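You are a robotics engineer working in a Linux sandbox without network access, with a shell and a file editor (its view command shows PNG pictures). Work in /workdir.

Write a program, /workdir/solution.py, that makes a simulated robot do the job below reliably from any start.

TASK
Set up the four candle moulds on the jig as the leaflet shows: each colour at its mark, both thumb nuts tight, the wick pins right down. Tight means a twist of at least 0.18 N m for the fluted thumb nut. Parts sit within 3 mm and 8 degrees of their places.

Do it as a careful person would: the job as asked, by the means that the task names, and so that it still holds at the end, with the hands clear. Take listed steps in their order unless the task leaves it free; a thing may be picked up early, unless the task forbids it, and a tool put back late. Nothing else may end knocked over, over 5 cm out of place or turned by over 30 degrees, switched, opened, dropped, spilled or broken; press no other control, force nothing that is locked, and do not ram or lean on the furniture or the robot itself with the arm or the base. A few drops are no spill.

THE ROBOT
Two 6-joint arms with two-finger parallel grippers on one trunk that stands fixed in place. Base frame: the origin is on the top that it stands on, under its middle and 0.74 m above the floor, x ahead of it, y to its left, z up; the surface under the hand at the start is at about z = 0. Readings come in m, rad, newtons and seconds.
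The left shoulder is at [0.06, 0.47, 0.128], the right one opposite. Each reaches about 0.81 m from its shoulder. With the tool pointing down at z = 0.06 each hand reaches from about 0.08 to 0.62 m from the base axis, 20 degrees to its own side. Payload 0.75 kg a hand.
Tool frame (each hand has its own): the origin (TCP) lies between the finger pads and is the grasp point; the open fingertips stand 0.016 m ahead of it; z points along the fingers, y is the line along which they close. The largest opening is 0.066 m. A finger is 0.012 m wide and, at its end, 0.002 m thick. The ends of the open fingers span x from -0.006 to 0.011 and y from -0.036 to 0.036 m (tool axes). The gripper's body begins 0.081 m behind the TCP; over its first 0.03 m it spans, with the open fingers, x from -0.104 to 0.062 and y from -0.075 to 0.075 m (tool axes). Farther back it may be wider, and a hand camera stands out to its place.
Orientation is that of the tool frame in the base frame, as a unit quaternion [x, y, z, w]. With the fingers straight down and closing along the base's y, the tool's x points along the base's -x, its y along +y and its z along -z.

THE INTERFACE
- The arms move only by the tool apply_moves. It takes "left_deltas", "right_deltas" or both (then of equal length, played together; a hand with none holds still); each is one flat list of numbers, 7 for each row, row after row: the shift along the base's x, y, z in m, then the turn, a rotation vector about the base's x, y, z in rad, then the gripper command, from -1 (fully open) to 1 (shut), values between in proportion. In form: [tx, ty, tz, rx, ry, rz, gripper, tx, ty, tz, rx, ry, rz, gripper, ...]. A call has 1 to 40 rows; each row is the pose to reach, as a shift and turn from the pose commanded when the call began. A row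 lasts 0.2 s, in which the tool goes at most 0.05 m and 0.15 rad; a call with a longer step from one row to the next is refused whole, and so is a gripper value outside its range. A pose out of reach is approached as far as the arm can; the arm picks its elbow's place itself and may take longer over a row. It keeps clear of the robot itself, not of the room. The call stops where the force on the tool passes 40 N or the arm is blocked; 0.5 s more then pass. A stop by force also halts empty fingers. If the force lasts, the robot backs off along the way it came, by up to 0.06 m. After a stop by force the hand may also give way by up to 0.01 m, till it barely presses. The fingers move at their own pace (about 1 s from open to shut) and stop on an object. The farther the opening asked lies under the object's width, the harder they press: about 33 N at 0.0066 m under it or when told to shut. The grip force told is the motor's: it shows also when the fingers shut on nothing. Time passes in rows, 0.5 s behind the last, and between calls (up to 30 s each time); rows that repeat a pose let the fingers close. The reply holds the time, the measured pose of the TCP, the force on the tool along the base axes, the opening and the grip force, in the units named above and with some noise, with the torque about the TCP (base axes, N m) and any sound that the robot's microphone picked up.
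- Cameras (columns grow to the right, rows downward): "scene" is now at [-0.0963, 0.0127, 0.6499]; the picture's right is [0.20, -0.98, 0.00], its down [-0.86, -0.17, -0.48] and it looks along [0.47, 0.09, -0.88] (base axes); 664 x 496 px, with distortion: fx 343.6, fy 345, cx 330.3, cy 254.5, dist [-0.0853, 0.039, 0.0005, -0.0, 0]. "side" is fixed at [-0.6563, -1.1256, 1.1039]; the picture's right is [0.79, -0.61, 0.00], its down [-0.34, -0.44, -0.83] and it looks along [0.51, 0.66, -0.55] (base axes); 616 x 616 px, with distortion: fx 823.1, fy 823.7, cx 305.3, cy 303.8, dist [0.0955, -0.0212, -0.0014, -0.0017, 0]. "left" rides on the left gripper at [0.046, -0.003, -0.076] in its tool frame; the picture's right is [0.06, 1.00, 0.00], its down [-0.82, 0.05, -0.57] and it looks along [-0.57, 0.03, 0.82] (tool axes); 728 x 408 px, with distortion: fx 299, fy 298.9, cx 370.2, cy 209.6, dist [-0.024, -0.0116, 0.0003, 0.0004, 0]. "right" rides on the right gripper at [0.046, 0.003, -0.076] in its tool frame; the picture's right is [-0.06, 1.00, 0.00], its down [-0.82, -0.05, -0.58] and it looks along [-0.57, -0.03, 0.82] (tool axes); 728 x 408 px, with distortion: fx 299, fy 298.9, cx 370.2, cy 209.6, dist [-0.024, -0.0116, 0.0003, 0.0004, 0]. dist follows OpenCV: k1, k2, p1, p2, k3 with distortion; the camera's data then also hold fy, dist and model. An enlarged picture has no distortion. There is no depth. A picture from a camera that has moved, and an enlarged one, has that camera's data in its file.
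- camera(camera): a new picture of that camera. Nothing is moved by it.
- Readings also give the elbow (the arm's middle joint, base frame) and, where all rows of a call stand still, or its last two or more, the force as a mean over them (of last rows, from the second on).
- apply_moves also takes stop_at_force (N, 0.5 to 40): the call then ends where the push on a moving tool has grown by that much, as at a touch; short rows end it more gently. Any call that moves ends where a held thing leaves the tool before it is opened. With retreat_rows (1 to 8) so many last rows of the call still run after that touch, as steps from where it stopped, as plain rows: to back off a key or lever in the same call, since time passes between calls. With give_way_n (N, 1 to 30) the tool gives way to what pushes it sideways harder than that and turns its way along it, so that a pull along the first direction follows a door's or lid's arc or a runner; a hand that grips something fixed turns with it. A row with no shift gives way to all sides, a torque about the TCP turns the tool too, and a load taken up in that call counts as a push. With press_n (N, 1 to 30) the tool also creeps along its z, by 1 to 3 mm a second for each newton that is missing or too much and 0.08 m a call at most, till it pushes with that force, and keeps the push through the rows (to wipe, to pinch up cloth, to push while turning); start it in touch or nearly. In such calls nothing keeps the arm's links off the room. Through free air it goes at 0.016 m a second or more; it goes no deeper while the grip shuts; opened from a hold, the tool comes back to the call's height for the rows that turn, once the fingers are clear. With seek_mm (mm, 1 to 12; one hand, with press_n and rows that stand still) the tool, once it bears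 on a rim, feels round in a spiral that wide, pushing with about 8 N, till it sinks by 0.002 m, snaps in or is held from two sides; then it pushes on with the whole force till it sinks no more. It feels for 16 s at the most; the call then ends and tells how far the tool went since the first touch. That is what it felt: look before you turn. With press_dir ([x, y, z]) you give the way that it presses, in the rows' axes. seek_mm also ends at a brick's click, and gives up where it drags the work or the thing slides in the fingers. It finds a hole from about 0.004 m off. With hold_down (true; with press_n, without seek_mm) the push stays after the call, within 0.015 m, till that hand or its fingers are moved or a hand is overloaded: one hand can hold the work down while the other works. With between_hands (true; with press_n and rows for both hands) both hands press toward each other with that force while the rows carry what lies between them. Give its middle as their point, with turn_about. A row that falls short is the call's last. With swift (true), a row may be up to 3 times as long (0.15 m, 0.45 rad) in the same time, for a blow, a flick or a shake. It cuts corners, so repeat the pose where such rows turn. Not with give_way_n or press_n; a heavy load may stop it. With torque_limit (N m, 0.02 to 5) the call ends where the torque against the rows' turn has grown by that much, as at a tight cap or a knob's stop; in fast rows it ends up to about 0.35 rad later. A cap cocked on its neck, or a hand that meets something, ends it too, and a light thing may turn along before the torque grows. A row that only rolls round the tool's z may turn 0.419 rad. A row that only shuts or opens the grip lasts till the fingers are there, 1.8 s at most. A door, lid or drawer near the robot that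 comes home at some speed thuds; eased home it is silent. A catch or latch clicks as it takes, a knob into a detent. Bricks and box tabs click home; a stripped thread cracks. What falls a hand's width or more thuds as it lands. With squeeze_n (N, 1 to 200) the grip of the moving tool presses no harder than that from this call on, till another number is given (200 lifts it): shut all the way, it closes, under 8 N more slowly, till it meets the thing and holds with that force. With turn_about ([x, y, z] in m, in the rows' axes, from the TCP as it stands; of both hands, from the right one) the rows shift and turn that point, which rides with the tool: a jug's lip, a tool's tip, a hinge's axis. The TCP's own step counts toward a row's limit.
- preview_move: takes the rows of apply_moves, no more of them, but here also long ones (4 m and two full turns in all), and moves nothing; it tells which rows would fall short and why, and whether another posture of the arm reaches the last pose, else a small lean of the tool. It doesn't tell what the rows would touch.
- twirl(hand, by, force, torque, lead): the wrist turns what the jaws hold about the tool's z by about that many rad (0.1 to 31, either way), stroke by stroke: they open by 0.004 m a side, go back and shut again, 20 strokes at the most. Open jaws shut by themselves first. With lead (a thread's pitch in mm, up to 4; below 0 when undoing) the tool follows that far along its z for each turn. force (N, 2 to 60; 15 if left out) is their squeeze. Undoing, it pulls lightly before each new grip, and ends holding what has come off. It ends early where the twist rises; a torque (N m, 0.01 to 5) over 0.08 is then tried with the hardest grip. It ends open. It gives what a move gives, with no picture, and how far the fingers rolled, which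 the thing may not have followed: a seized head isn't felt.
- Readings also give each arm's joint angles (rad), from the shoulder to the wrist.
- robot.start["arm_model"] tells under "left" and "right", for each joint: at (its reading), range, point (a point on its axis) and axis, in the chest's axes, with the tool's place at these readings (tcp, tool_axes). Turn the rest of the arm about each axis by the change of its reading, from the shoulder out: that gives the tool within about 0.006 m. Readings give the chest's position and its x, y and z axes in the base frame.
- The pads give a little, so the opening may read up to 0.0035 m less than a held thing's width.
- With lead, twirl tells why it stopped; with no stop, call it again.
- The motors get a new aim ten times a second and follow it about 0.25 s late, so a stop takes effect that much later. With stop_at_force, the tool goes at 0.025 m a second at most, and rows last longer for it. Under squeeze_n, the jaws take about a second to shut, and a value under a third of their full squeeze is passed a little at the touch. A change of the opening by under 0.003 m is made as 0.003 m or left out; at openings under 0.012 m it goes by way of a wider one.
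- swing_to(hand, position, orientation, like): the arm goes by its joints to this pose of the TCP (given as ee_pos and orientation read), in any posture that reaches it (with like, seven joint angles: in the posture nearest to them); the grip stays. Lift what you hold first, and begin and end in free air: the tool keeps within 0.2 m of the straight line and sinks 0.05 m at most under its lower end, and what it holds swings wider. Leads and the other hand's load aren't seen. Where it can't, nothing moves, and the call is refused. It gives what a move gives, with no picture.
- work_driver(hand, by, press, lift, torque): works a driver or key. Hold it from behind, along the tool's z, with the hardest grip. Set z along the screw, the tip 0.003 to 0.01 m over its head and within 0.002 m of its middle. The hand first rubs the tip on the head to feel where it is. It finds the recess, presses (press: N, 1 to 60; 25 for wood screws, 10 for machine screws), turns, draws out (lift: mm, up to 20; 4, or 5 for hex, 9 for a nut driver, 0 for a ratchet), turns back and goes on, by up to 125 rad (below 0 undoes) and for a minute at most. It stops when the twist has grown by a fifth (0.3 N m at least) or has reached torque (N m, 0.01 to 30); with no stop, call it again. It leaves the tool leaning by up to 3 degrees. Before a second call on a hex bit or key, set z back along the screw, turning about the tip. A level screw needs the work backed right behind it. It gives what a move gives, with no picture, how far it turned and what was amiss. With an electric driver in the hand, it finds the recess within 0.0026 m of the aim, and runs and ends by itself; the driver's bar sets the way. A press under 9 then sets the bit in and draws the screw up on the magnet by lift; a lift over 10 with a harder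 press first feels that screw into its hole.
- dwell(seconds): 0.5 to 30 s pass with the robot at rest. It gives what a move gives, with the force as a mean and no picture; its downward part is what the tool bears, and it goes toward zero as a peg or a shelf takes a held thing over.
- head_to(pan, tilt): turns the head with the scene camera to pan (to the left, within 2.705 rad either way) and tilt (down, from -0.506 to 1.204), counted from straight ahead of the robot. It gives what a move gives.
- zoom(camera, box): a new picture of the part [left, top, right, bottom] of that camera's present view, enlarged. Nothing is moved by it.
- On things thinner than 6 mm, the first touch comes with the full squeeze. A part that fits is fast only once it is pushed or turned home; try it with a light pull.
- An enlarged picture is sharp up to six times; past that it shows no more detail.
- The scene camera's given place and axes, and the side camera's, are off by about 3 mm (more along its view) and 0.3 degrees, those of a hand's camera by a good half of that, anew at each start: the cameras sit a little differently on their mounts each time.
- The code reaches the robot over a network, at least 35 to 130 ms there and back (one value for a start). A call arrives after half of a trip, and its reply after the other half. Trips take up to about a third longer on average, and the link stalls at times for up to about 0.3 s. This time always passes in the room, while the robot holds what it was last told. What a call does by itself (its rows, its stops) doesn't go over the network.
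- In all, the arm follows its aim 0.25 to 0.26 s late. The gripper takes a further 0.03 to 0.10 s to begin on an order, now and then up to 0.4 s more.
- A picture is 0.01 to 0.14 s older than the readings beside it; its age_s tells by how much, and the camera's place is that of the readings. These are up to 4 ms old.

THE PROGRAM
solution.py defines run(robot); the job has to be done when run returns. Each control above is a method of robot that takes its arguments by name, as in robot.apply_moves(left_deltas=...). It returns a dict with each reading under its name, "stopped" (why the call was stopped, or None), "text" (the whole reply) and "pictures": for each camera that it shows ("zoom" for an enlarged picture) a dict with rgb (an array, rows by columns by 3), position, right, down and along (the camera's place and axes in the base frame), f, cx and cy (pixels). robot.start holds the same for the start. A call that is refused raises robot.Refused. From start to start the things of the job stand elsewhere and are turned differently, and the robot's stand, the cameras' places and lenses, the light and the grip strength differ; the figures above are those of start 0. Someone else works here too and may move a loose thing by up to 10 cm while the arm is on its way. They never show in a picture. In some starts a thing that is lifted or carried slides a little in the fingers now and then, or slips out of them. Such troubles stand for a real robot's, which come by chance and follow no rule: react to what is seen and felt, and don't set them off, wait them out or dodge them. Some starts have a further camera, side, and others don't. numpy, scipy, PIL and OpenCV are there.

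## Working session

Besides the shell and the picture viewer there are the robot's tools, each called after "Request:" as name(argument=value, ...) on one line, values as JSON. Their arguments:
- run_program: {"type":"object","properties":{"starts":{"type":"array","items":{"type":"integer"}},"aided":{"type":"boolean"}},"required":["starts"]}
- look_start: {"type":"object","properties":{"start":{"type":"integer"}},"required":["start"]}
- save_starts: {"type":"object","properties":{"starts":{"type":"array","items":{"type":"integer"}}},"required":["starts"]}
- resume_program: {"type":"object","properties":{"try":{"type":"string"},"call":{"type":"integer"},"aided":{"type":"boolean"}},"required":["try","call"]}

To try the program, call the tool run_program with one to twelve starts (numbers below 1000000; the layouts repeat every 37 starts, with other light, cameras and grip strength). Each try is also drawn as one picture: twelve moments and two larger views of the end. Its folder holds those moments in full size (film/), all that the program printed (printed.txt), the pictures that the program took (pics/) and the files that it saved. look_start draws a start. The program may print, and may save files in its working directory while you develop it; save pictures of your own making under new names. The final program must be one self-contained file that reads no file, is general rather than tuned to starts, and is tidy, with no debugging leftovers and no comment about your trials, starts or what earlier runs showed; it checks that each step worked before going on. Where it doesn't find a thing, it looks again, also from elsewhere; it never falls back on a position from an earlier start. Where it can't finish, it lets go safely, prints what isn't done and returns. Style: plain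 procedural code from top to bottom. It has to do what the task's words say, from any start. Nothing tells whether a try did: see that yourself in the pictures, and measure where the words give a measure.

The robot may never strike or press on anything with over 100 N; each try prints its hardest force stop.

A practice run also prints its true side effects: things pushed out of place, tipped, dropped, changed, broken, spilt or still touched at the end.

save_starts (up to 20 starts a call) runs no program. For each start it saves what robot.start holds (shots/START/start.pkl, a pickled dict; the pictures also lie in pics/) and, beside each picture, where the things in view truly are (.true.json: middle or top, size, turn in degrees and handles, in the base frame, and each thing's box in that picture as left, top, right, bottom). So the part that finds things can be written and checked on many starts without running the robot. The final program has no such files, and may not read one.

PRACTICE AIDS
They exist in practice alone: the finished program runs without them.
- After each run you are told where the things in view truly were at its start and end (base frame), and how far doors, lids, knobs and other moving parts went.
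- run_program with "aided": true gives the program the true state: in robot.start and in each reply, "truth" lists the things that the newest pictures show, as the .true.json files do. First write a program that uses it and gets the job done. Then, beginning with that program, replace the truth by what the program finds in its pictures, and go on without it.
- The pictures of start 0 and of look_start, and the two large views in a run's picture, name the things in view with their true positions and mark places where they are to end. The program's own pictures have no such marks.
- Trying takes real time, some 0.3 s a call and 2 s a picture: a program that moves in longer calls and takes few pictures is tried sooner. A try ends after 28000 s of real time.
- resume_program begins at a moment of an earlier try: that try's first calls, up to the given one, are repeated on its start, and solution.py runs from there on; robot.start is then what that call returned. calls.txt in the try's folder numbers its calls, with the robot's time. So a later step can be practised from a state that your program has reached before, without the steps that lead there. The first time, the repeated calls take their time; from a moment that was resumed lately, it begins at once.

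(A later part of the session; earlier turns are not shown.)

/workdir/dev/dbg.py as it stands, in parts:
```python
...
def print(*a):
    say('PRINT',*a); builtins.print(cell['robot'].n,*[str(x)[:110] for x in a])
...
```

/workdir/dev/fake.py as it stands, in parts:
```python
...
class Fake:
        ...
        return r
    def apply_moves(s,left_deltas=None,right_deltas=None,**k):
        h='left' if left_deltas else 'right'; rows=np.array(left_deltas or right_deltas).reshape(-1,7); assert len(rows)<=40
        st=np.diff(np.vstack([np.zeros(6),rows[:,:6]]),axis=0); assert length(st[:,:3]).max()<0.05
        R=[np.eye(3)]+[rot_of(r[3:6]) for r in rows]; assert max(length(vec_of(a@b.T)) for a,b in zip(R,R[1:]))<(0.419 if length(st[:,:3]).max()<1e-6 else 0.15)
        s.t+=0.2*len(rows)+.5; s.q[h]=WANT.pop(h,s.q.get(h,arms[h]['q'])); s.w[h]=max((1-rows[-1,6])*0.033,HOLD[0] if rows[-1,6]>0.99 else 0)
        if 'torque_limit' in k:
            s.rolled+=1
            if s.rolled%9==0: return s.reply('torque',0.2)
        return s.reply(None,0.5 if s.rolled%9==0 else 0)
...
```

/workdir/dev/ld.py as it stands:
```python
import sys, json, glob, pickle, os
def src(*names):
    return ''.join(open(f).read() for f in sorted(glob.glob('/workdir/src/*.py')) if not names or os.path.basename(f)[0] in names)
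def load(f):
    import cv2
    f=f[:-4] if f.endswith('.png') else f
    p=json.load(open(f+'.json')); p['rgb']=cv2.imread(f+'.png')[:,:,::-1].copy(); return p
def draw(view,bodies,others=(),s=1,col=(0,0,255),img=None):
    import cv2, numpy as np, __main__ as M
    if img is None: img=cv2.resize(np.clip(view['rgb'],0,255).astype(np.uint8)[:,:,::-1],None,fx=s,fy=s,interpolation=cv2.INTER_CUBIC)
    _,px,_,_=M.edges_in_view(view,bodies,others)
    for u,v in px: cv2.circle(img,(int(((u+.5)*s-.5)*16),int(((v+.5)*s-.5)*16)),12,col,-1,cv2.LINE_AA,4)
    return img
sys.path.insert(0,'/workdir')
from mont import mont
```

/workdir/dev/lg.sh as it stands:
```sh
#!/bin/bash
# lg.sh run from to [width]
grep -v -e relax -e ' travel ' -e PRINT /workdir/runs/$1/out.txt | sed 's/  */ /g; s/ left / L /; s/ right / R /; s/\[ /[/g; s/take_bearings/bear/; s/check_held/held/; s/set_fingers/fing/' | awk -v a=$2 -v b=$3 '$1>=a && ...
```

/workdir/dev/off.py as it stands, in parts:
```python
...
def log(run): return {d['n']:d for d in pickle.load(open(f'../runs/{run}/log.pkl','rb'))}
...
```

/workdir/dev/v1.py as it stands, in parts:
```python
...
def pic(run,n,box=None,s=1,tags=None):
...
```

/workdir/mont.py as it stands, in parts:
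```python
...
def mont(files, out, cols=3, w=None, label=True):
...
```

View /workdir/pics/a.png

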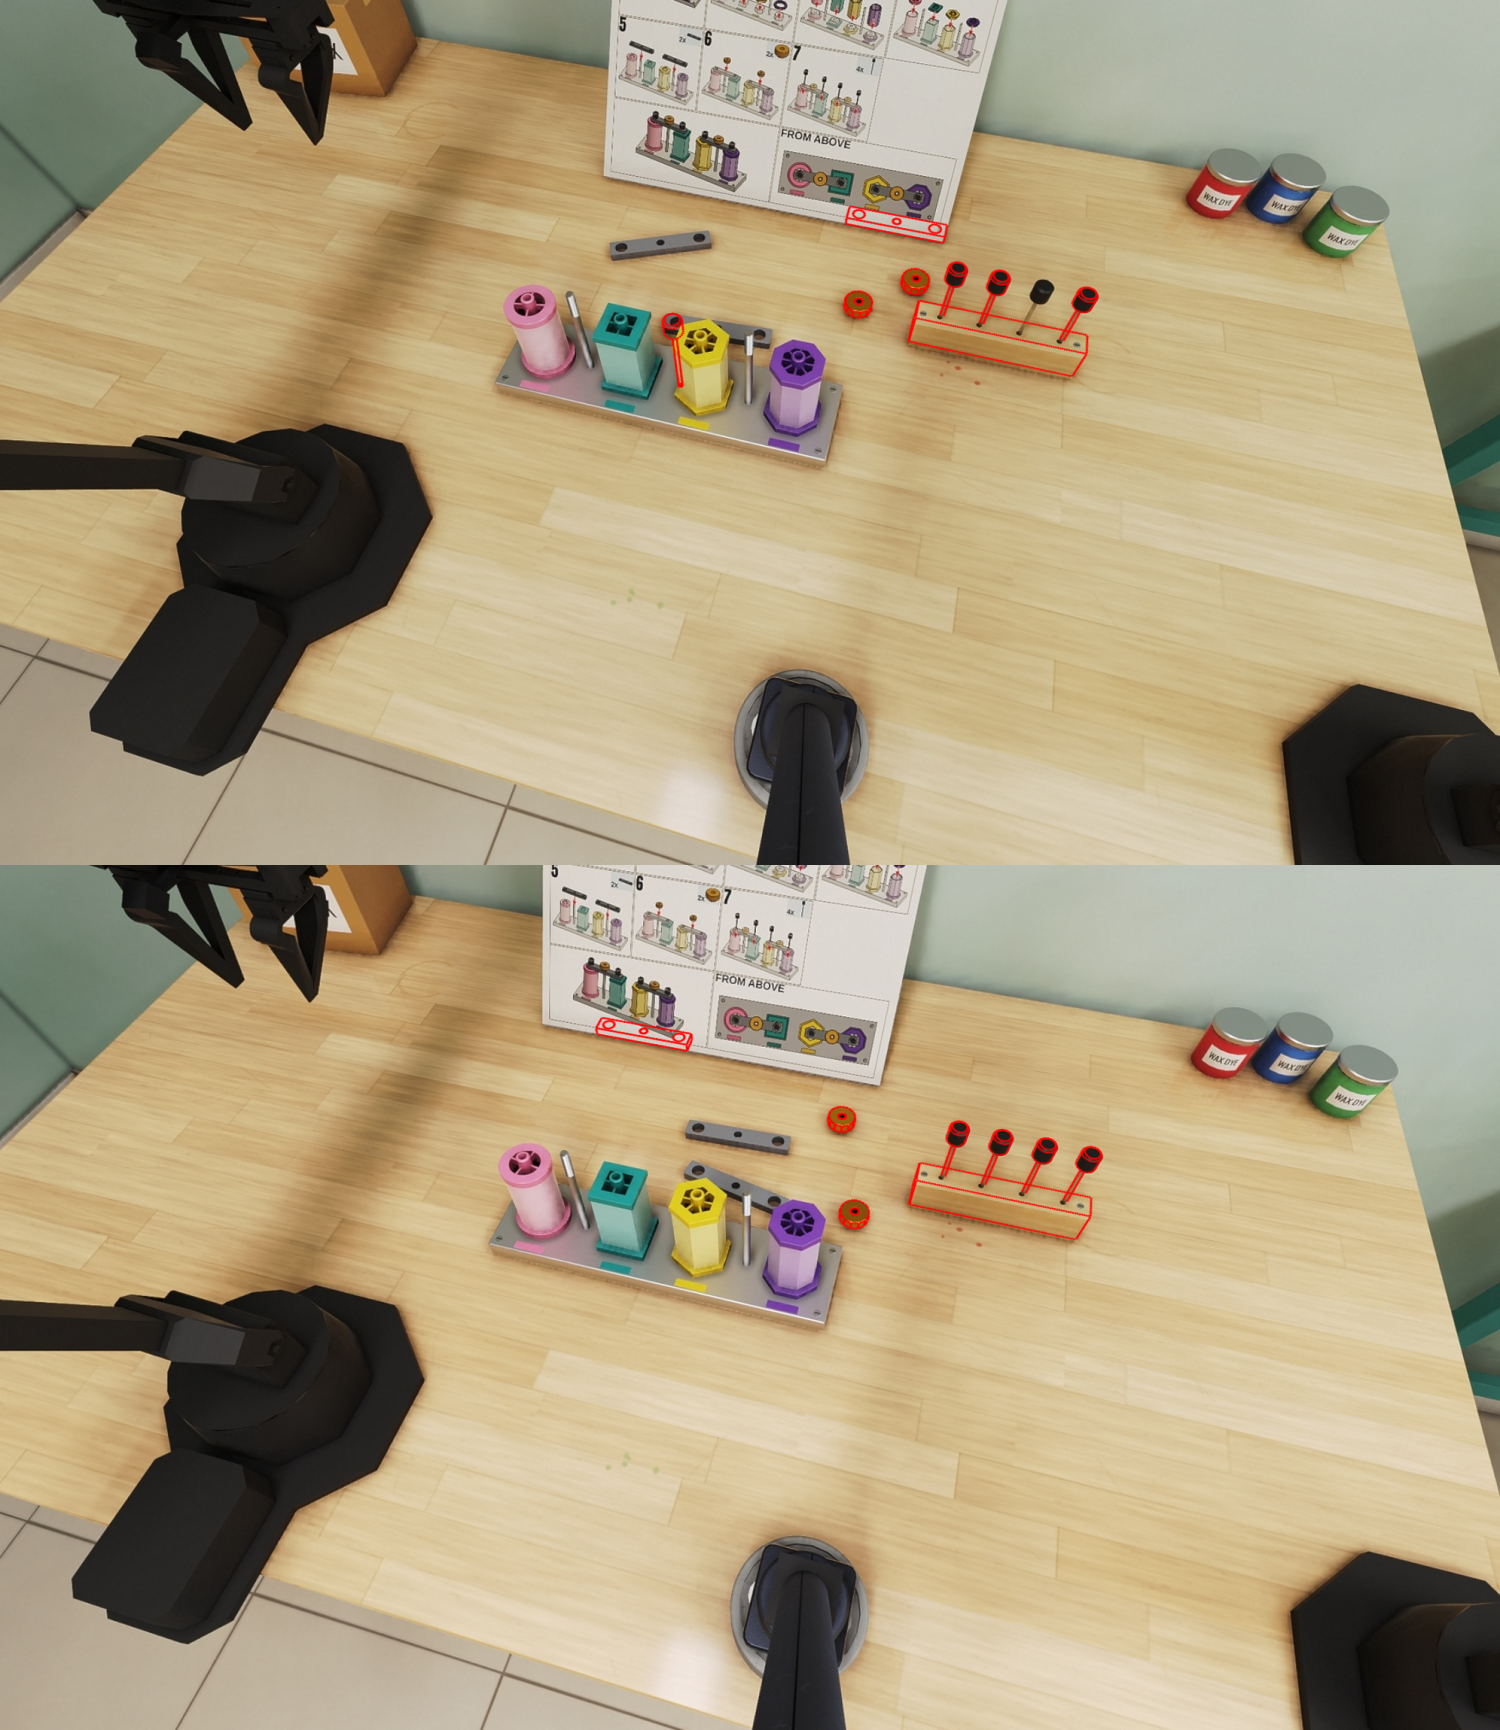

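```bash
cd /workdir/dev; grep -h -e '=====.*bar' -e TROUBLE ../runs/016_start18/out.txt | cut -c1-170 | head -6; echo; ./lg.sh 016_start14 0 2000 130 | grep -e '=====.*nut' -e TROUBLE -e find_nut -e tighten -e 'spin_nut True' | tail -n 45
```

```text
416   577 ===== bar -> left bar left 0.85 tilt 8.00 cant 0.00 head -95.34 32.00 at [368.71   8.79   0.  ] to [237.78  87.8  101.  ]
439   610 ===== bar -> table right 17.18 tilt -31.46 cant 10.00 head -83.38 32.00 at [ 532.34 -117.06    0.  ] to [115. -30.   0.]
444   624 TROUBLE Trouble('the bar is not where it was')
457   634 ===== bar -> right bar right 7.82 tilt -32.00 cant 0.00 head -89.45 32.00 at [ 532.56 -133.3     0.  ] to [237.53 -78.2  101.  ]
460   646 TROUBLE Trouble('the bar is not where it was')
473   655 TROUBLE Trouble('the bar is not to be found')

644 814 find_nut 0.85/4 [-0.2 0.2 2.0] yaw 14.9 lean 0.2
653 824 spin_nut True 0.13 R q5 -2.3 lag 0.0 twist -0.1 F [-1.3, -1.1, -0.2] w 28.9 N 15.4 moved [0.6 0.7 1.0]
659 828 find_nut 0.82/4 [-0.2 0.2 2.0] yaw 14.3 lean 0.2
664 834 spin_nut True 0.13 R q5 -2.3 lag 0.0 twist -0.1 F [-1.7, -3.0, -0.7] w 28.5 N 15.7 moved [-0.1 -0.2 -0.1]
670 839 find_nut 0.81/4 [-0.2 0.2 2.1 ] yaw -14.3 lean 0.1
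675 844 spin_nut True 0.13 R q5 -2.4 lag 0.0 twist -0.1 F [-0.8, -2.7, -0.4] w 28.9 N 15.7 moved [-0.3 -0.3 -1.1]
681 849 find_nut 0.85/4 [-0.1 0.2 2.2] yaw -5.7 lean 0.1
686 855 spin_nut True 0.40 R q5 -2.2 lag 0.0 twist -0.2 F [6.5, 4.7, -1.1] w 25.5 N 12.8 moved [10.2 -0.9 -0.9]
692 860 find_nut 0.82/4 [-0.2 0.2 2.0] yaw 1.7 lean 0.3
697 866 spin_nut True 0.13 R q5 -2.4 lag 0.0 twist -0.1 F [-0.8, -1.0, -0.1] w 28.9 N 13.1 moved [0.0 0.6 -1.3]
703 871 find_nut 0.85/4 [-0.2 0.2 2.1] yaw -13.9 lean 0.2
708 877 spin_nut True 0.13 R q5 -2.4 lag 0.0 twist -0.0 F [1.7, 2.5, 2.2] w 28.9 N 14.0 moved [1.0 -0.6 -0.2]
714 882 find_nut 0.84/4 [-0.3 0.2 2.0] yaw -11.7 lean 0.1
719 888 spin_nut True 0.13 R q5 -2.4 lag 0.0 twist -0.1 F [1.5, 3.7, 2.9] w 28.9 N 13.9 moved [0.8 -0.6 -0.9 ]
725 892 find_nut 0.81/4 [-0.2 0.2 2.0] yaw -7.1 lean 0.2
730 898 spin_nut True 0.13 R q5 -2.4 lag 0.0 twist -0.2 F [-1.9, -1.1, 0.4] w 28.9 N 15.2 moved [-0.1 0.0 -0.9]
736 903 find_nut 0.82/4 [-0.2 0.2 2.1] yaw -14.6 lean 0.2
741 908 spin_nut True 0.13 R q5 -2.4 lag 0.0 twist -0.0 F [1.4, 1.4, -0.5] w 28.9 N 16.0 moved [1.8 -0.1 -0.1]
747 913 find_nut 0.87/4 [-0.1 0.2 2.0] yaw -12.3 lean 0.2
752 919 spin_nut True 0.13 R q5 -2.4 lag 0.0 twist -0.1 F [0.3, -0.2, 0.7] w 28.9 N 16.3 moved [1.2 -0.1 -0.3]
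758 924 find_nut 0.83/4 [-0.2 0.2 2.0] yaw -13.9 lean 0.2
763 930 spin_nut True 0.13 R q5 -2.4 lag 0.0 twist -0.0 F [2.2, 2.8, 1.9] w 28.9 N 13.8 moved [1.4 0.2 -0.0]
769 934 find_nut 0.85/4 [-0.2 0.2 2. ] yaw -13.9 lean 0.3
774 940 spin_nut True 0.13 R q5 -2.4 lag 0.0 twist -0.1 F [-1.1, -2.8, 0.2] w 28.9 N 15.2 moved [-0.1 0.7 -0.5 ]
780 945 find_nut 0.84/4 [-0.1 0.2 2.2] yaw 14.4 lean 0.2
785 951 spin_nut True 0.40 R q5 -2.3 lag 0.0 twist -0.2 F [5.7, 5.5, 1.2] w 27.7 N 13.2 moved [6.3 -0.1 0.2]
791 956 find_nut 0.80/4 [-0.1 0.2 2.0] yaw 14.5 lean 0.2
796 961 spin_nut True 0.13 R q5 -2.3 lag 0.0 twist -0.1 F [0.5, 0.1, 0.6] w 28.9 N 16.0 moved [0.6 -0.1 -0.5]
802 966 find_nut 0.82/4 [-0.2 0.3 2.1] yaw -12.0 lean 0.2
807 972 spin_nut True 0.13 R q5 -2.4 lag 0.0 twist -0.2 F [-1.2, -1.7, -0.6] w 28.9 N 15.8 moved [-0.4 -0.6 -0.9]
812 976 TROUBLE Trouble('the R nut does not get tight')
826 991 TROUBLE Trouble('the nut is not to be found')
837 995 TROUBLE Trouble('the nut is not to be found')
848 1000 TROUBLE Trouble('the nut is not to be found')
859 1004 TROUBLE Trouble('the nut is not to be found')
870 1008 TROUBLE Trouble('the nut is not to be found')
881 1013 TROUBLE Trouble('the nut is not to be found')
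892 1017 TROUBLE Trouble('the nut is not to be found')
903 1022 TROUBLE Trouble('the nut is not to be found')
914 1026 TROUBLE Trouble('the nut is not to be found')
925 1030 TROUBLE Trouble('the nut is not to be found')
936 1034 TROUBLE Trouble('the nut is not to be found')
947 1038 TROUBLE Trouble('the nut is not to be found')
958 1042 TROUBLE Trouble('the nut is not to be found')
969 1046 TROUBLE Trouble('the nut is not to be found')
```

```bash
cd /workdir/dev; ./lg.sh 016_start14 500 660 140 | grep -e '=====' -e TROUBLE -e find_nut -e tighten -e 'spin_nut' -e step -e sits | tail -n 50; grep -i -e nut -e went ../runs/016_start14/*.txt -h | grep -v -e '^ *[0-9]' | head; python3 v1.py 016_start14 635 644 659 670 681 692
```

```text
504 643 sits True
517 652 ===== nut -> R nut right 2.26 tilt 16.0 cant 0.0 head -15.7 40.8 at [409.0 -193.9 0. ] to [294.6 -84.6 111. ]
543 687 find_nut 0.87/4 [-0.0 0.0 9.6] yaw -0.0 lean 0.0
549 695 spin_nut False 0.40 R q5 2.7 lag 1.5 twist 0.0 F [-2.2, -2.6, -1.2] w 28.5 N 15.7 moved [-0.5 0.1 -1.4]
554 701 find_nut 0.92/4 [-0.1 0.2 8.1] yaw -11.5 lean 0.2
560 710 spin_nut False 0.40 R q5 2.7 lag 1.5 twist 0.0 F [2.3, 5.2, -0.2] w 28.5 N 16.0 moved [0.0 0.0 -1.0]
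565 716 find_nut 0.88/4 [-0.1 0.1 7.1] yaw -13.5 lean 0.3
571 725 spin_nut False 0.40 R q5 2.7 lag 1.3 twist 0.0 F [1.7, 4.8, -0.4] w 28.5 N 15.8 moved [-1. 1.0 -0.7]
576 730 find_nut 0.91/4 [-0.1 0.2 6.0] yaw -12.5 lean 0.1
582 739 spin_nut False 0.40 R q5 2.7 lag 1.3 twist 0.0 F [0.3, 1.6, -0.7] w 28.5 N 14.8 moved [-0.4 0.4 -1.0]
587 745 find_nut 0.89/4 [-0.1 0.1 5.0] yaw -13.3 lean 0.1
593 754 spin_nut False 0.40 R q5 2.7 lag 1.4 twist 0.0 F [2.9, 5.7, 2.5] w 28.5 N 14.9 moved [-0.4 0.7 -1.3]
598 760 find_nut 0.83/16 [-0.1 0.1 4.0] yaw -13.2 lean 0.1
604 769 spin_nut False 0.40 R q5 2.7 lag 1.7 twist 0.0 F [1.1, 3.1, 0.5] w 28.5 N 15.2 moved [-0.4 0.8 -0.8]
609 774 find_nut 0.85/4 [-0.1 0.1 2.7 ] yaw -12.5 lean 0.1
617 785 spin_nut False 0.40 R q5 2.7 lag 1.5 twist 0.0 F [4.0, 8.2, 1.7] w 28.5 N 15.1 moved [-0.4 0.5 -1.2]
622 790 find_nut 0.84/4 [-0.1 0.0 1.6] yaw -13.4 lean 0.1
627 799 spin_nut True 0.13 R q5 -1.3 lag 0.0 twist -0.1 F [-2.0, -3.1, -1.0] w 28.5 N 15.4 moved [0.2 -1.3 0.4 ]
633 804 find_nut 0.85/4 [-0.2 0.2 2. ] yaw 14.4 lean 0.1
638 810 spin_nut True 0.13 R q5 -2.3 lag 0.0 twist -0.0 F [0.5, 0.5, 1.9] w 28.9 N 14.0 moved [0.6 0.5 -0.3 ]
644 814 find_nut 0.85/4 [-0.2 0.2 2.0] yaw 14.9 lean 0.2
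653 824 spin_nut True 0.13 R q5 -2.3 lag 0.0 twist -0.1 F [-1.3, -1.1, -0.2] w 28.9 N 15.4 moved [0.6 0.7 1.0]
659 828 find_nut 0.82/4 [-0.2 0.2 2.0] yaw 14.3 lean 0.2Traceback (most recent call last):
  File "/workdir/dev/v1.py", line 25, in <module>
    else: ims.append(pic(run,int(a),None if full else (180,0,560,280),1 if full else 1.25))
                     ~~~^^^^^^^^^^^^^^^^^^^^^^^^^^^^^^^^^^^^^^^^^^^^^^^^^^^^^^^^^^^^^^^^^^
  File "/workdir/dev/v1.py", line 14, in pic
    p=load(file_of(run,n)); img=None
           ~~~~~~~^^^^^^^
  File "/workdir/dev/v1.py", line 11, in file_of
    def file_of(run,n): return files(run)[n]
                               ~~~~~~~~~~^^^
KeyError: 635
```

```bash
cd /workdir/dev; for s in 2 3 16; do grep -B1 ' sits ' ../runs/016_start$s/out.txt | grep 'measure.*pin' | cut -c1-150; done; ./lg.sh 016_start16 752 780 150; echo; ./lg.sh 016_start3 615 632 150
```

```text
 49    79 measure right pink seal 0.87/1 arm [-0.03 -0.06 -0.02 -0.    0.   -0.  ] part [291.41  29.51  16.05] -134.84 2.39
197   272 measure left pink tube 0.79/1 arm [ 0.03 -0.11 -0.05 -0.    0.   -0.  ] part [290.77  29.61  24.64] -150.07 0.44
344   469 measure left pink cap 0.84/1 arm [-0.02  0.04  0.01 -0.   -0.    0.  ] part [291.01  28.43  87.38] -149.93 0.57
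912  1123 measure right pin 0.79/1 arm [-0.   -0.02  0.08  0.   -0.    0.  ] part [290.78  28.64  20.77] 0.25 0.24
 64    95 measure left pink seal 0.88/1 arm [-0.03 -0.01 -0.03 -0.   -0.   -0.  ] part [244.42  79.09  16.88] -150.29 0.81
208   298 measure left pink tube 0.87/1 arm [ 0.03 -0.03 -0.08 -0.01  0.   -0.  ] part [243.88  79.44  25.81] -149.72 0.27
337   457 measure left pink cap 0.92/1 arm [-0.02 -0.01 -0.02 -0.   -0.   -0.  ] part [244.08  78.99  87.82] -150.13 0.47
141   227 measure left pink seal 0.81/1 arm [ 0.01 -0.09 -0.03 -0.    0.   -0.  ] part [241.4  176.51  16.77] 179.63 2.36
207   316 measure left pink tube 0.85/1 arm [-0.02 -0.01 -0.03 -0.    0.   -0.  ] part [241.84 175.73  25.23] -165.88 0.30
311   443 measure left pink cap 0.92/1 arm [-0.05  0.07  0.01 -0.   -0.01  0.  ] part [242.02 174.75  87.28] -150.25 0.17
778  1068 measure right pin 0.60/1 arm [ 0.   -0.01  0.   -0.   -0.   -0.  ] part [240.52   9.45  22.  ] 179.77 0.00
752 1007 survey missing [] head [-2.8 0.53 -4.5 -0.0 -0.3 0.0]
752 1007 ===== pin -> yellow pin R 15.43 tilt -16.0 cant 0.0 head 45.0 29.6 at [377.8 -205.2 4.5 ] to [240.5 9.4 22. ]
754 1036 measure R pin 0.83/1 arm [1. -0.4 1.2 0.0 0.1 -0.1] part [376.8 -205.6 5.1] -41.5 0.1
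755 1038 glide R moved [-7.91 -6.4 -32.6] off [-1.1 0.8 -0.5 -0.0 -0.4 -0.3] F [12.8, 10.5, 0.7] w 29.6
756 1038 measure R pin 0.94/1 arm [-0.0 -0.0 -0.1 -0.0 0.0 0. ] part [376.8 -205.5 5.0] -41.5 0.1
757 1040 glide R moved [-3.27 -4.7 -22. ] off [-0.4 0.3 -1.7 -0.1 -0.1 -0.1 ] F [6.9, 7.2, 1.4] w 29.6
758 1040 glide R moved [1.58 2.1 10.3] off [-0.7 0.4 -0.9 0.1 -0.0 -0.2] F [-10.8, -8.4, -2.5] w 29.6
759 1042 glide R moved [-0.7 -1.3 -7.95] off [0.4 1.1 0.6 -0.0 -0.1 -0.1] F [5.8, 5.9, 2.4] w 29.6
761 1044 fing R 0.00 w 16.6 N 19.2 moved [-0.8 0.0 -0.7 -0.1 0. -0.2]
763 1045 held R 0.76/1 change [2.4 2.5 0.0 -1.4 1.3 -0.4] foot [-23.1 2.5 106.4] axis [14.5 -1.5 -55.4 ]
767 1055 held R 0.76/1 change [-0.2 -2.6 0.2 1.4 0. 0.3] foot [-23.3 -0.1 106.7] axis [14.5 -0.0 -55.4]
767 1055 bear R 0.81 [-1.0 0.2 -0.2 -0.1 -0.2 0.0]
767 1055 look_ahead yellow pin held off [-5.01 0.8 140.2 -0.2 1.8 0. ]
768 1056 bring_over 3.80 tool [240.8 4.7 130.8] tilt -14.6 head -90.7 q [1.1 0.3 1.0 0.1 1.4 2.6]
769 1056 held R 0.77/1 change [1.3 2.1 0.1 -1.0 0.6 -0.2] foot [-21.9 2. 106.9] axis [13.8 -1.1 -55.5]
769 1056 bear R 0.80 [0.2 0.2 0.1 -0.0 0.0 -0. ]
769 1056 look_ahead yellow pin held off [2.13 2.7 107.1 0.4 -0.9 -0. ]
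770 1058 glide R moved [1.53 -2.0 -5.7] off [1.9 -0.2 3.3 0.3 -0.1 -0.0] F [5.5, 12.7, 4.7] w 16.5
771 1058 held R 0.89/1 change [-2.9 1.5 -0.9 -0.8 -1.6 -0.2] foot [-24.9 3.5 105.9] axis [15.5 -1.9 -55.1]
771 1058 bear R 0.81 [-0.1 0.2 -0.1 -0.0 0.0 0.1 ]
771 1058 look_ahead yellow pin held off [3.5 -2.48 101.3 -1.4 -0.9 0. ]
772 1060 glide R moved [-0.33 0. -21.2] off [1.3 0.1 0.1 -0.1 -0.2 0.0] F [4.7, 12.2, 1.1] w 16.5
772 1060 enter True
773 1064 glide R moved [-0.53 1.0 -80.9] off [0.8 1.2 5.1 0.3 0.1 0.2 ] F [1.6, -1.1, 16.5] w 16.6
774 1064 held R 0.85/1 change [-1.6 0.7 -1.7 -0.4 -1.1 -0.1] foot [-26.5 4.3 104.2] axis [16.5 -2.4 -54.8 ]
774 1064 bear R 0.70 [0.6 -0.6 -0.5 0.2 0.2 -0.1]
774 1064 look_ahead yellow pin held off [1.55 -0.2 -0.1 -0.5 -0.0 -0. ]
774 1064 push_home True
776 1067 fing R 29.60 w 29.4 N 0.0 moved [-0.3 0.3 1.3 0.0 0.1 -0.2]
778 1068 bear R 0.73 [-0.0 0.3 0.3 -0.1 -0.1 0.1]
778 1068 measure R pin 0.60/1 arm [0. -0.0 0. -0. -0. -0. ] part [240.5 9.4 22. ] 179.7 0.0
778 1068 sits False
778 1068 TROUBLE Trouble('the yellow pin does not sit in its place')

615 819 step L q5 -2.47 lag 1.9 twist 0.2 F [2.3, -3.8, 0.4] w 28.4 N 33.0 
616 821 step L q5 -2.46 lag 2.0 twist 0.2 F [-1.7, 1.6, 0.0] w 28.4 N 33.1 
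617 822 step L q5 -2.45 lag 2.5 twist 0.3 F [2.1, -3.4, 0.2] w 28.4 N 32.8 
617 822 tighten_nut 0.30 moved [1.3 1. -0.4 0.1 -0.0 -7.4]
619 824 fing L 41.00 w 41.3 N 0.1 moved [-0.3 0.0 0.0 0.0 0.1 -0.1 ]
620 825 glide L moved [-1.09 -1.2 27.0] off [0.0 0.7 1.9 -0.1 -0.1 -0.0] F [0.5, -0.1, -6.0] w 41.3
621 825 bear L 0.87 [-0.4 0.2 0.3 0.0 -0. -0.1]
621 825 measure L nut 0.73/1 arm [-0.0 0.0 0.0 -0. -0. -0. ] part [244.2 33.9 110.5 ] 30.0 0.2
621 825 sits True
621 825 ===== nut -> R nut right 0.16 tilt -0.0 cant 0.0 head 25.5 40.8 at [350.5 -229.7 0. ] to [243.5 -132.0 111. ]
625 837 measure R nut 0.82/1 arm [-0.1 -1.2 1.4 0.1 -0.2 -0.1] part [350.4 -229.8 0.4] -62.8 0.2
626 838 glide R moved [0.06 -0.1 -33.8] off [-0.7 -0.0 2.3 0.0 -0.1 -0.0] F [1.1, 3.7, 12.5] w 41.6
627 838 measure R nut 0.80/1 arm [-0.0 0. 0.1 0. -0. 0. ] part [350.5 -229.7 0.2] -63.2 0.2
628 840 glide raised Trouble('the R arm was stopped: stopped in row 4 (right hand): the force on the tool passed its limit at 49 N (the readings are f
628 840 TROUBLE Trouble('the R arm was stopped: stopped in row 4 (right hand): the force on the tool passed its limit at 49 N (the readings are from a
630 843 regain_command R True [0.29 -0.1 0.3 -0.0 -0.1 0.0]
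```

```bash
cd /workdir/dev; grep -e '=====.*pin' -e TROUBLE -e survey ../runs/016_start3/out.txt | cut -c1-160 | sed 's/  */ /g' | head -30; ./lg.sh 016_start3 975 981 150;  ./lg.sh 016_start3 993 1015 150
```

```text
 18 13 survey missing [] head [ 0. -0.6 -0.09 0.05 -0.01 -0. ]
 18 13 ===== pink seal -> pink seal left 1.49 tilt 16.00 cant 0.00 head -90.00 20.00 at [ 39.58 -120.04 0. ] to [243.98 78.94 16. ]
186 265 survey missing [] head [ 0.33 -0.55 0.15 0.08 0.04 0.02]
186 265 ===== pink tube -> pink tube left 0.04 tilt -0.00 cant 0.00 head -75.00 56.50 at [172.9 167.18 0. ] to [243.98 78.94 24. ]
312 422 survey missing ['pin'] head [-0.91 0.87 0.28 0. -0.04 -0.04]
312 422 ===== pink cap -> pink cap left 2.34 tilt 16.00 cant 0.00 head -45.00 59.70 at [462.99 27.56 0. ] to [243.98 78.94 87. ]
423 548 survey missing [] head [-3.07 0.61 -0.5 0.04 -0.22 -0.05]
485 627 survey missing [] head [-3.17 0.04 0.19 0.13 -0.21 -0.1 ]
628 840 TROUBLE Trouble('the right arm was stopped: stopped in row 4 (right hand): the force on the tool passed its limit at 49 N (the readings are from after
642 848 survey missing ['pin'] head [-3.56 0.37 -0.03 0.09 -0.24 -0.09]
923 1167 survey missing ['pin'] head [-3.33 0.28 0.01 0.09 -0.22 -0.08]
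923 1167 TROUBLE Trouble('the pin is not to be found')
934 1172 survey missing ['pin'] head [-3.31 0.27 0.03 0.09 -0.22 -0.08]
934 1172 TROUBLE Trouble('the pin is not to be found')
945 1176 survey missing ['pin'] head [-3.31 0.3 -0.04 0.09 -0.23 -0.08]
945 1176 TROUBLE Trouble('the pin is not to be found')
956 1180 survey missing ['pin'] head [-3.33 0.33 -0. 0.09 -0.22 -0.08]
956 1180 TROUBLE Trouble('the pin is not to be found')
967 1185 survey missing ['pin'] head [-3.39 0.29 0.02 0.09 -0.23 -0.08]
967 1185 TROUBLE Trouble('the pin is not to be found')
978 1190 survey missing [] head [-3.35 0.23 0.04 0.1 -0.22 -0.08]
978 1190 ===== pin -> pink pin right 7.98 tilt 24.00 cant 0.00 head 29.99 29.60 at [ 382.99 -301.96 4.5 ] to [243.98 78.94 22. ]
980 1209 TROUBLE Trouble('the pin is not where it was')
992 1214 survey missing [] head [-3.39 0.27 -0.02 0.09 -0.23 -0.08]
992 1214 ===== pin -> pink pin right 7.85 tilt 24.00 cant 0.00 head 30.00 29.60 at [ 383.13 -302. 4.5 ] to [243.98 78.94 22. ]
1011 1254 TROUBLE Trouble('the right arm does not reach that far')
1030 1266 survey missing ['pin'] head [-3.09 0.13 -0.01 0.1 -0.21 -0.08]
1030 1266 TROUBLE Trouble('the pin is not to be found')
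1041 1270 survey missing ['pin'] head [-3.12 0.11 0.04 0.1 -0.21 -0.08]
1041 1270 TROUBLE Trouble('the pin is not to be found')
978 1190 survey missing [] head [-3.35 0.2 0.0 0.1 -0.2 -0.0]
978 1190 ===== pin -> pink pin R 7.98 tilt 24.0 cant 0.0 head 29.9 29.6 at [382.9 -301.9 4.5 ] to [243.9 78.9 22. ]
980 1209 measure R pin 0.56/1 arm [-0.1 0.5 0.3 -0.1 -0.0 0.2] part [382.9 -301.9 4.5 ] -60.0 0.0
980 1209 measure R pin 0.60/1 arm [-0. 0. 0. -0. -0. 0.] part [382.9 -301.9 4.5 ] -60.0 0.0
980 1209 TROUBLE Trouble('the pin is not where it was')
994 1234 measure R pin 0.62/1 arm [-0.2 -0.3 0.5 -0.3 -0.2 -0.0] part [383.5 -299.9 4.4] -59.9 0.1
995 1235 glide R moved [13.2 8.88 -32.2] off [0.0 -0.6 -0.1 -0.1 -0.0 0.1] F [1.7, 0.6, 6.3] w 29.2
996 1235 measure R pin 0.61/1 arm [-0.0 0.1 -0.1 -0.1 -0.0 0.0] part [383.5 -299.7 4.4 ] -59.9 0.3
997 1237 glide R moved [7.22 4.5 -19.5] off [-0.4 -0.3 -0.1 -0.0 -0.2 0.1] F [0.0, -0.7, 5.0] w 29.2
999 1239 fing R 0.00 w 16.7 N 19.1 moved [-1.3 -0.1 -0.9 -0.1 0.3 -0.2]
1001 1240 held R 0.87/1 change [2.9 0.7 -2.1 -0.4 1.5 0.1] foot [42.6 0.7 99.9] axis [-24.5 -0.4 -51.7]
1004 1245 held R 0.86/1 change [-1.9 -0.5 1.1 0.2 -1.1 -0.1 ] foot [40.7 0.2 101.0] axis [-23.5 -0.2 -52.2]
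1004 1245 bear R 0.00 [0.0 0.2 -0.1 0.2 0.1 0.0]
1004 1245 look_ahead pink pin held off [-3.98 1.4 144.9 0.9 0.1 0. ]
1005 1246 bring_over 5.71 tool [243.8 74.6 130.5] tilt 25.3 head 90.0 q [1.1 0.5 0.8 0.1 1.4 -0.4]
1006 1246 held R 0.77/1 change [1.1 0.0 -0.3 -0.0 0.7 0.0] foot [41.8 0.2 100.6] axis [-24.2 -0.2 -51.9]
1006 1246 bear R 0.92 [-0.5 -0.0 0.0 0.0 0.1 -0. ]
1006 1246 look_ahead pink pin held off [-1.42 -1.9 107.3 -1.1 0.2 0. ]
1007 1248 glide R moved [0.12 -0.8 -8.7] off [-0.8 -0.5 0.6 -0.2 -0. 0.3] F [9.4, 22.6, 6.6] w 16.5
1008 1248 held R 0.82/1 change [-0.1 -0.0 0.1 0. -0.0 -0. ] foot [41.6 0.2 100.8] axis [-24.1 -0.2 -51.9]
1008 1248 bear R 0.91 [0.0 -0.1 -0.1 -0.0 0.0 -0.0]
1008 1248 look_ahead pink pin held off [-0.82 -0.9 98.4 -0.2 0.0 -0. ]
1009 1250 glide R moved [0.65 0.1 -15.8] off [-0.0 -0.5 2.5 0.0 -0.1 0.4] F [8.0, 21.9, 6.4] w 16.5
1009 1250 enter True
1010 1254 glide R moved [0.39 0.8 -83.3] off [0.3 0.3 5.2 0.3 -0.1 -0.0] F [4.6, 5.0, 16.3] w 16.5
1011 1254 held R 0.73/31 change [-44.6 -1.4 16.1 0.9 -26.2 -0.2 ] foot [-2.9 -1.2 116.9] axis [1.2 0.7 -57.2]
1011 1254 bear R 0.66 [-0.4 -0.0 0.3 0.0 -0.1 0.0]
1011 1254 look_ahead pink pin held off [1.93 48.1 4.1 26.5 -1.3 0. ]
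1011 1254 push_home False
1011 1254 glide raised Trouble('the R arm does not reach that far')
1011 1254 TROUBLE Trouble('the R arm does not reach that far')
1012 1254 held R 0.76/14 change [-23.2 0.1 -2.9 -0.2 -14.2 -0.0] foot [-26.2 -1.0 114.0] axis [15.3 0.4 -55.2 ]
1013 1254 held R 0.72/6 change [3.1 -0.6 0.3 0.3 -0.8 0.0] foot [-23.1 -1.7 114.3] axis [16.1 0.7 -54.9]
1014 1254 held R 0.74/4 change [10.7 0.7 1.9 -0.4 5.8 -0.1] foot [-12.3 -0.9 116.2] axis [10.5 0.2 -56.3]
```

```bash
cd /workdir/dev; cat > q7.py <<'E'
from v1 import *
ims=[]
for run,n,tag in (('016_start3',994,'meas'),('016_start3',996,'meas'),('016_start3',1001,'held'),('016_start3',1008,'held'),('016_start3',1011,'held'),('016_start16',754,'meas'),('016_start16',763,'held'),('016_start16',771,'held'),('016_start16',778,'meas')):
    ims.append(pic(run,n,(270,30,470,260),2.3,[tag]))
mont(ims,'../pics/a.png',3)
E
python3 q7.py && echo ok
```

```text
ok
```

View /workdir/pics/a.png

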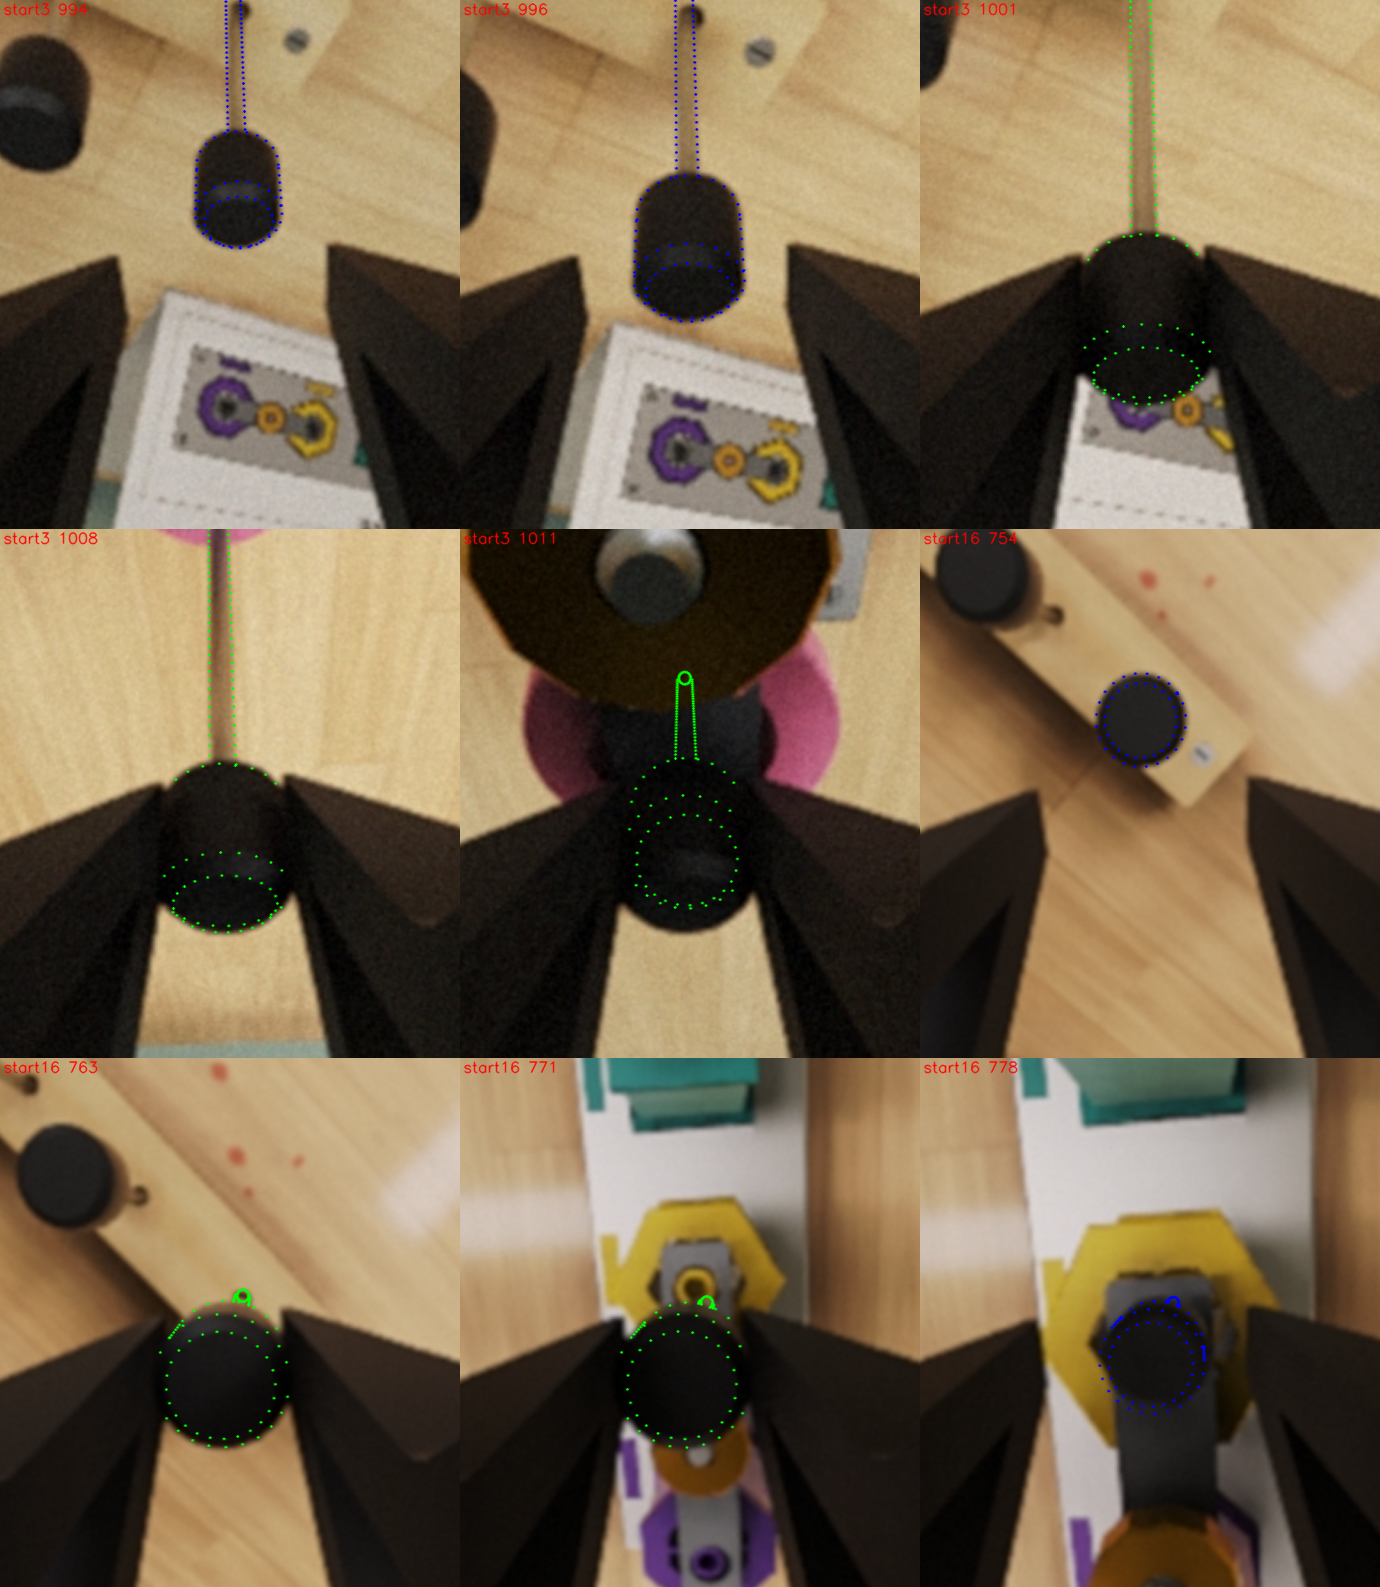

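```bash
cd /workdir/dev; python3 - <<'E'
from off import *
L=log('016_start3')
for n in (626,628,629):
    d=L[n]; print(n,d['call'],d['text'][:900].replace('\n',' | ') if n==628 else '', d['right_ee_pos'],d['right_contact_force'],d['right_joint angles'])
print(np.array(L[628]['args']['right_deltas']).reshape(-1,7)*1000)
E
./lg.sh 016_start3 642 652 150; FULL=1 python3 v1.py 016_start3 625 627 && echo ok
```

```text
626 apply_moves  [0.3459, -0.232, 0.04] [1.1, 3.7, 12.5] [0.675, 0.22, 0.0, 1.944, 0.042, 0.979, 0.161]
628 apply_moves t: 840.0 | left_ee_pos: [0.2622, 0.4706, 0.3014] | left_orientation: [-0.005, 1.0, 0.002, 0.0] | left_contact_force: [0.2, 0.3, 0.9] | left_torque: [-0.02, 0.02, 0.01] | left_width: 0.0413 | left_grip_force: 0.1 | left_joint angles: [0.002, -0.483, 0.0, 1.785, -0.003, 1.841, 0.01] | left_elbow: [-0.0271, 0.47, 0.4209] | right_ee_pos: [0.3526, -0.2289, 0.0403] | right_orientation: [-0.228, 0.973, 0.017, 0.012] | right_contact_force: [0.6, 0.8, 0.1] | right_torque: [0.12, -0.23, -0.04] | right_width: 0.0416 | right_grip_force: 0.0 | right_joint angles: [0.679, 0.22, 0.0, 1.946, 0.026, 0.941, 0.201] | right_elbow: [0.156, -0.393, 0.4079] | right joints allow a turn about the tool's z of: [2.793, -3.142] | chest position: [0.0001, -0.0002, 0.128] | chest axes: [[1.0, 0.0, 0.0], [0.0, 1.0, 0.0], [0.0, 0.0, 1.0]] | head pan, tilt: [-0.065, 0.998] | stops so far: 1, the hardest at 49 N | stopped in row 4 (right hand): the force on the to [0.3526, -0.2289, 0.0403] [0.6, 0.8, 0.1] [0.679, 0.22, 0.0, 1.946, 0.026, 0.941, 0.201]
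629 apply_moves  [0.353, -0.2266, 0.208] [0.2, 0.8, -8.1] [0.677, 0.033, 0.0, 1.6, 0.03, 1.449, 0.195]
[[  -0.61    0.21   -3.35   -1.61   -2.99   -6.29 -236.36]
 [  -0.37    0.31   -8.64   -2.36   -2.64   -8.18 -236.36]
 [   0.2     0.04  -13.9    -1.05   -0.61  -14.8  -236.36]
 [   0.49    0.08  -19.19   -1.59   -0.1   -17.3  -236.36]]
642 848 survey missing ['pin'] head [-3.56 0.3 -0.0 0.0 -0.2 -0.0]
642 848 ===== nut -> R nut right 0.17 tilt -0.0 cant 0.0 head 55.6 40.8 at [350.6 -229.8 0. ] to [243.5 -132.0 111. ]
644 854 measure R nut 0.77/1 arm [-0.0 -0.0 0.2 0.0 -0.0 -0. ] part [350.6 -229.2 -0.3] -33.7 0.0
645 856 glide R moved [-0.88 0.6 -35.5] off [0.0 0.1 0.2 0.1 -0.1 -0.0] F [1.9, 1.1, 4.5] w 41.6
646 856 measure R nut 0.73/1 arm [0. 0.0 -0.5 -0. 0.0 -0. ] part [350.6 -229.3 -0.6 ] -32.9 0.0
647 857 glide R moved [-0.15 -0. -18.5] off [-0.0 0.2 0.0 0.0 0.0 -0.2] F [1.7, 2.0, 5.5] w 41.6
649 859 fing R 0.00 w 28.6 N 19.5 moved [0.2 0.0 -0.2 0.0 -0.0 0.0]
651 860 held R 0.84/1 change [0.3 -0.1 -1.1 0.0 -0.8 -0.7] foot [2.2 -0.1 17.6] axis [0.7 0.0 -57.2]
ok
```

```bash
cd /workdir/dev; python3 - <<'E'
from off import *
L=log('016_start3')
print(L[628]['text'][880:])
for n in (622,623,624,626,643,645,647): 
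    d=L[n]
    if 'right_ee_pos' in d: print(n,d['call'],d['right_ee_pos'],d['right_contact_force'],d['right_torque'],d['right_joint angles'])
E
```

```text
 the force on the tool passed its limit at 49 N (the readings are from after the stop); the commanded pose is now the measured one
622 apply_moves [0.2616, -0.471, 0.3006] [-0.5, 0.0, 0.9] [-0.01, 0.01, 0.02] [-0.045, -0.48, 0.0, 1.785, 0.042, 1.848, -0.075]
623 apply_moves [0.2616, -0.471, 0.3006] [1.2, -0.3, -0.1] [-0.01, -0.02, 0.05] [-0.045, -0.48, 0.0, 1.785, 0.042, 1.848, -0.075]
624 apply_moves [0.3456, -0.2318, 0.0738] [1.6, 1.5, 4.4] [-0.18, 0.1, 0.01] [0.675, 0.168, 0.0, 1.89, 0.042, 1.094, 0.188]
626 apply_moves [0.3459, -0.232, 0.04] [1.1, 3.7, 12.5] [-0.84, -0.18, -0.1] [0.675, 0.22, 0.0, 1.944, 0.042, 0.979, 0.161]
643 apply_moves [0.3473, -0.231, 0.0721] [1.2, 1.2, 4.8] [-0.15, 0.14, 0.0] [0.674, 0.173, 0.0, 1.888, 0.042, 1.087, -0.344]
645 apply_moves [0.3468, -0.2303, 0.0368] [1.9, 1.1, 4.5] [-0.23, 0.16, 0.04] [0.677, 0.234, 0.0, 1.939, 0.044, 0.977, -0.346]
647 apply_moves [0.3467, -0.2304, 0.0183] [1.7, 2.0, 5.5] [-0.21, 0.18, 0.0] [0.677, 0.272, 0.0, 1.957, 0.044, 0.925, -0.356]
```

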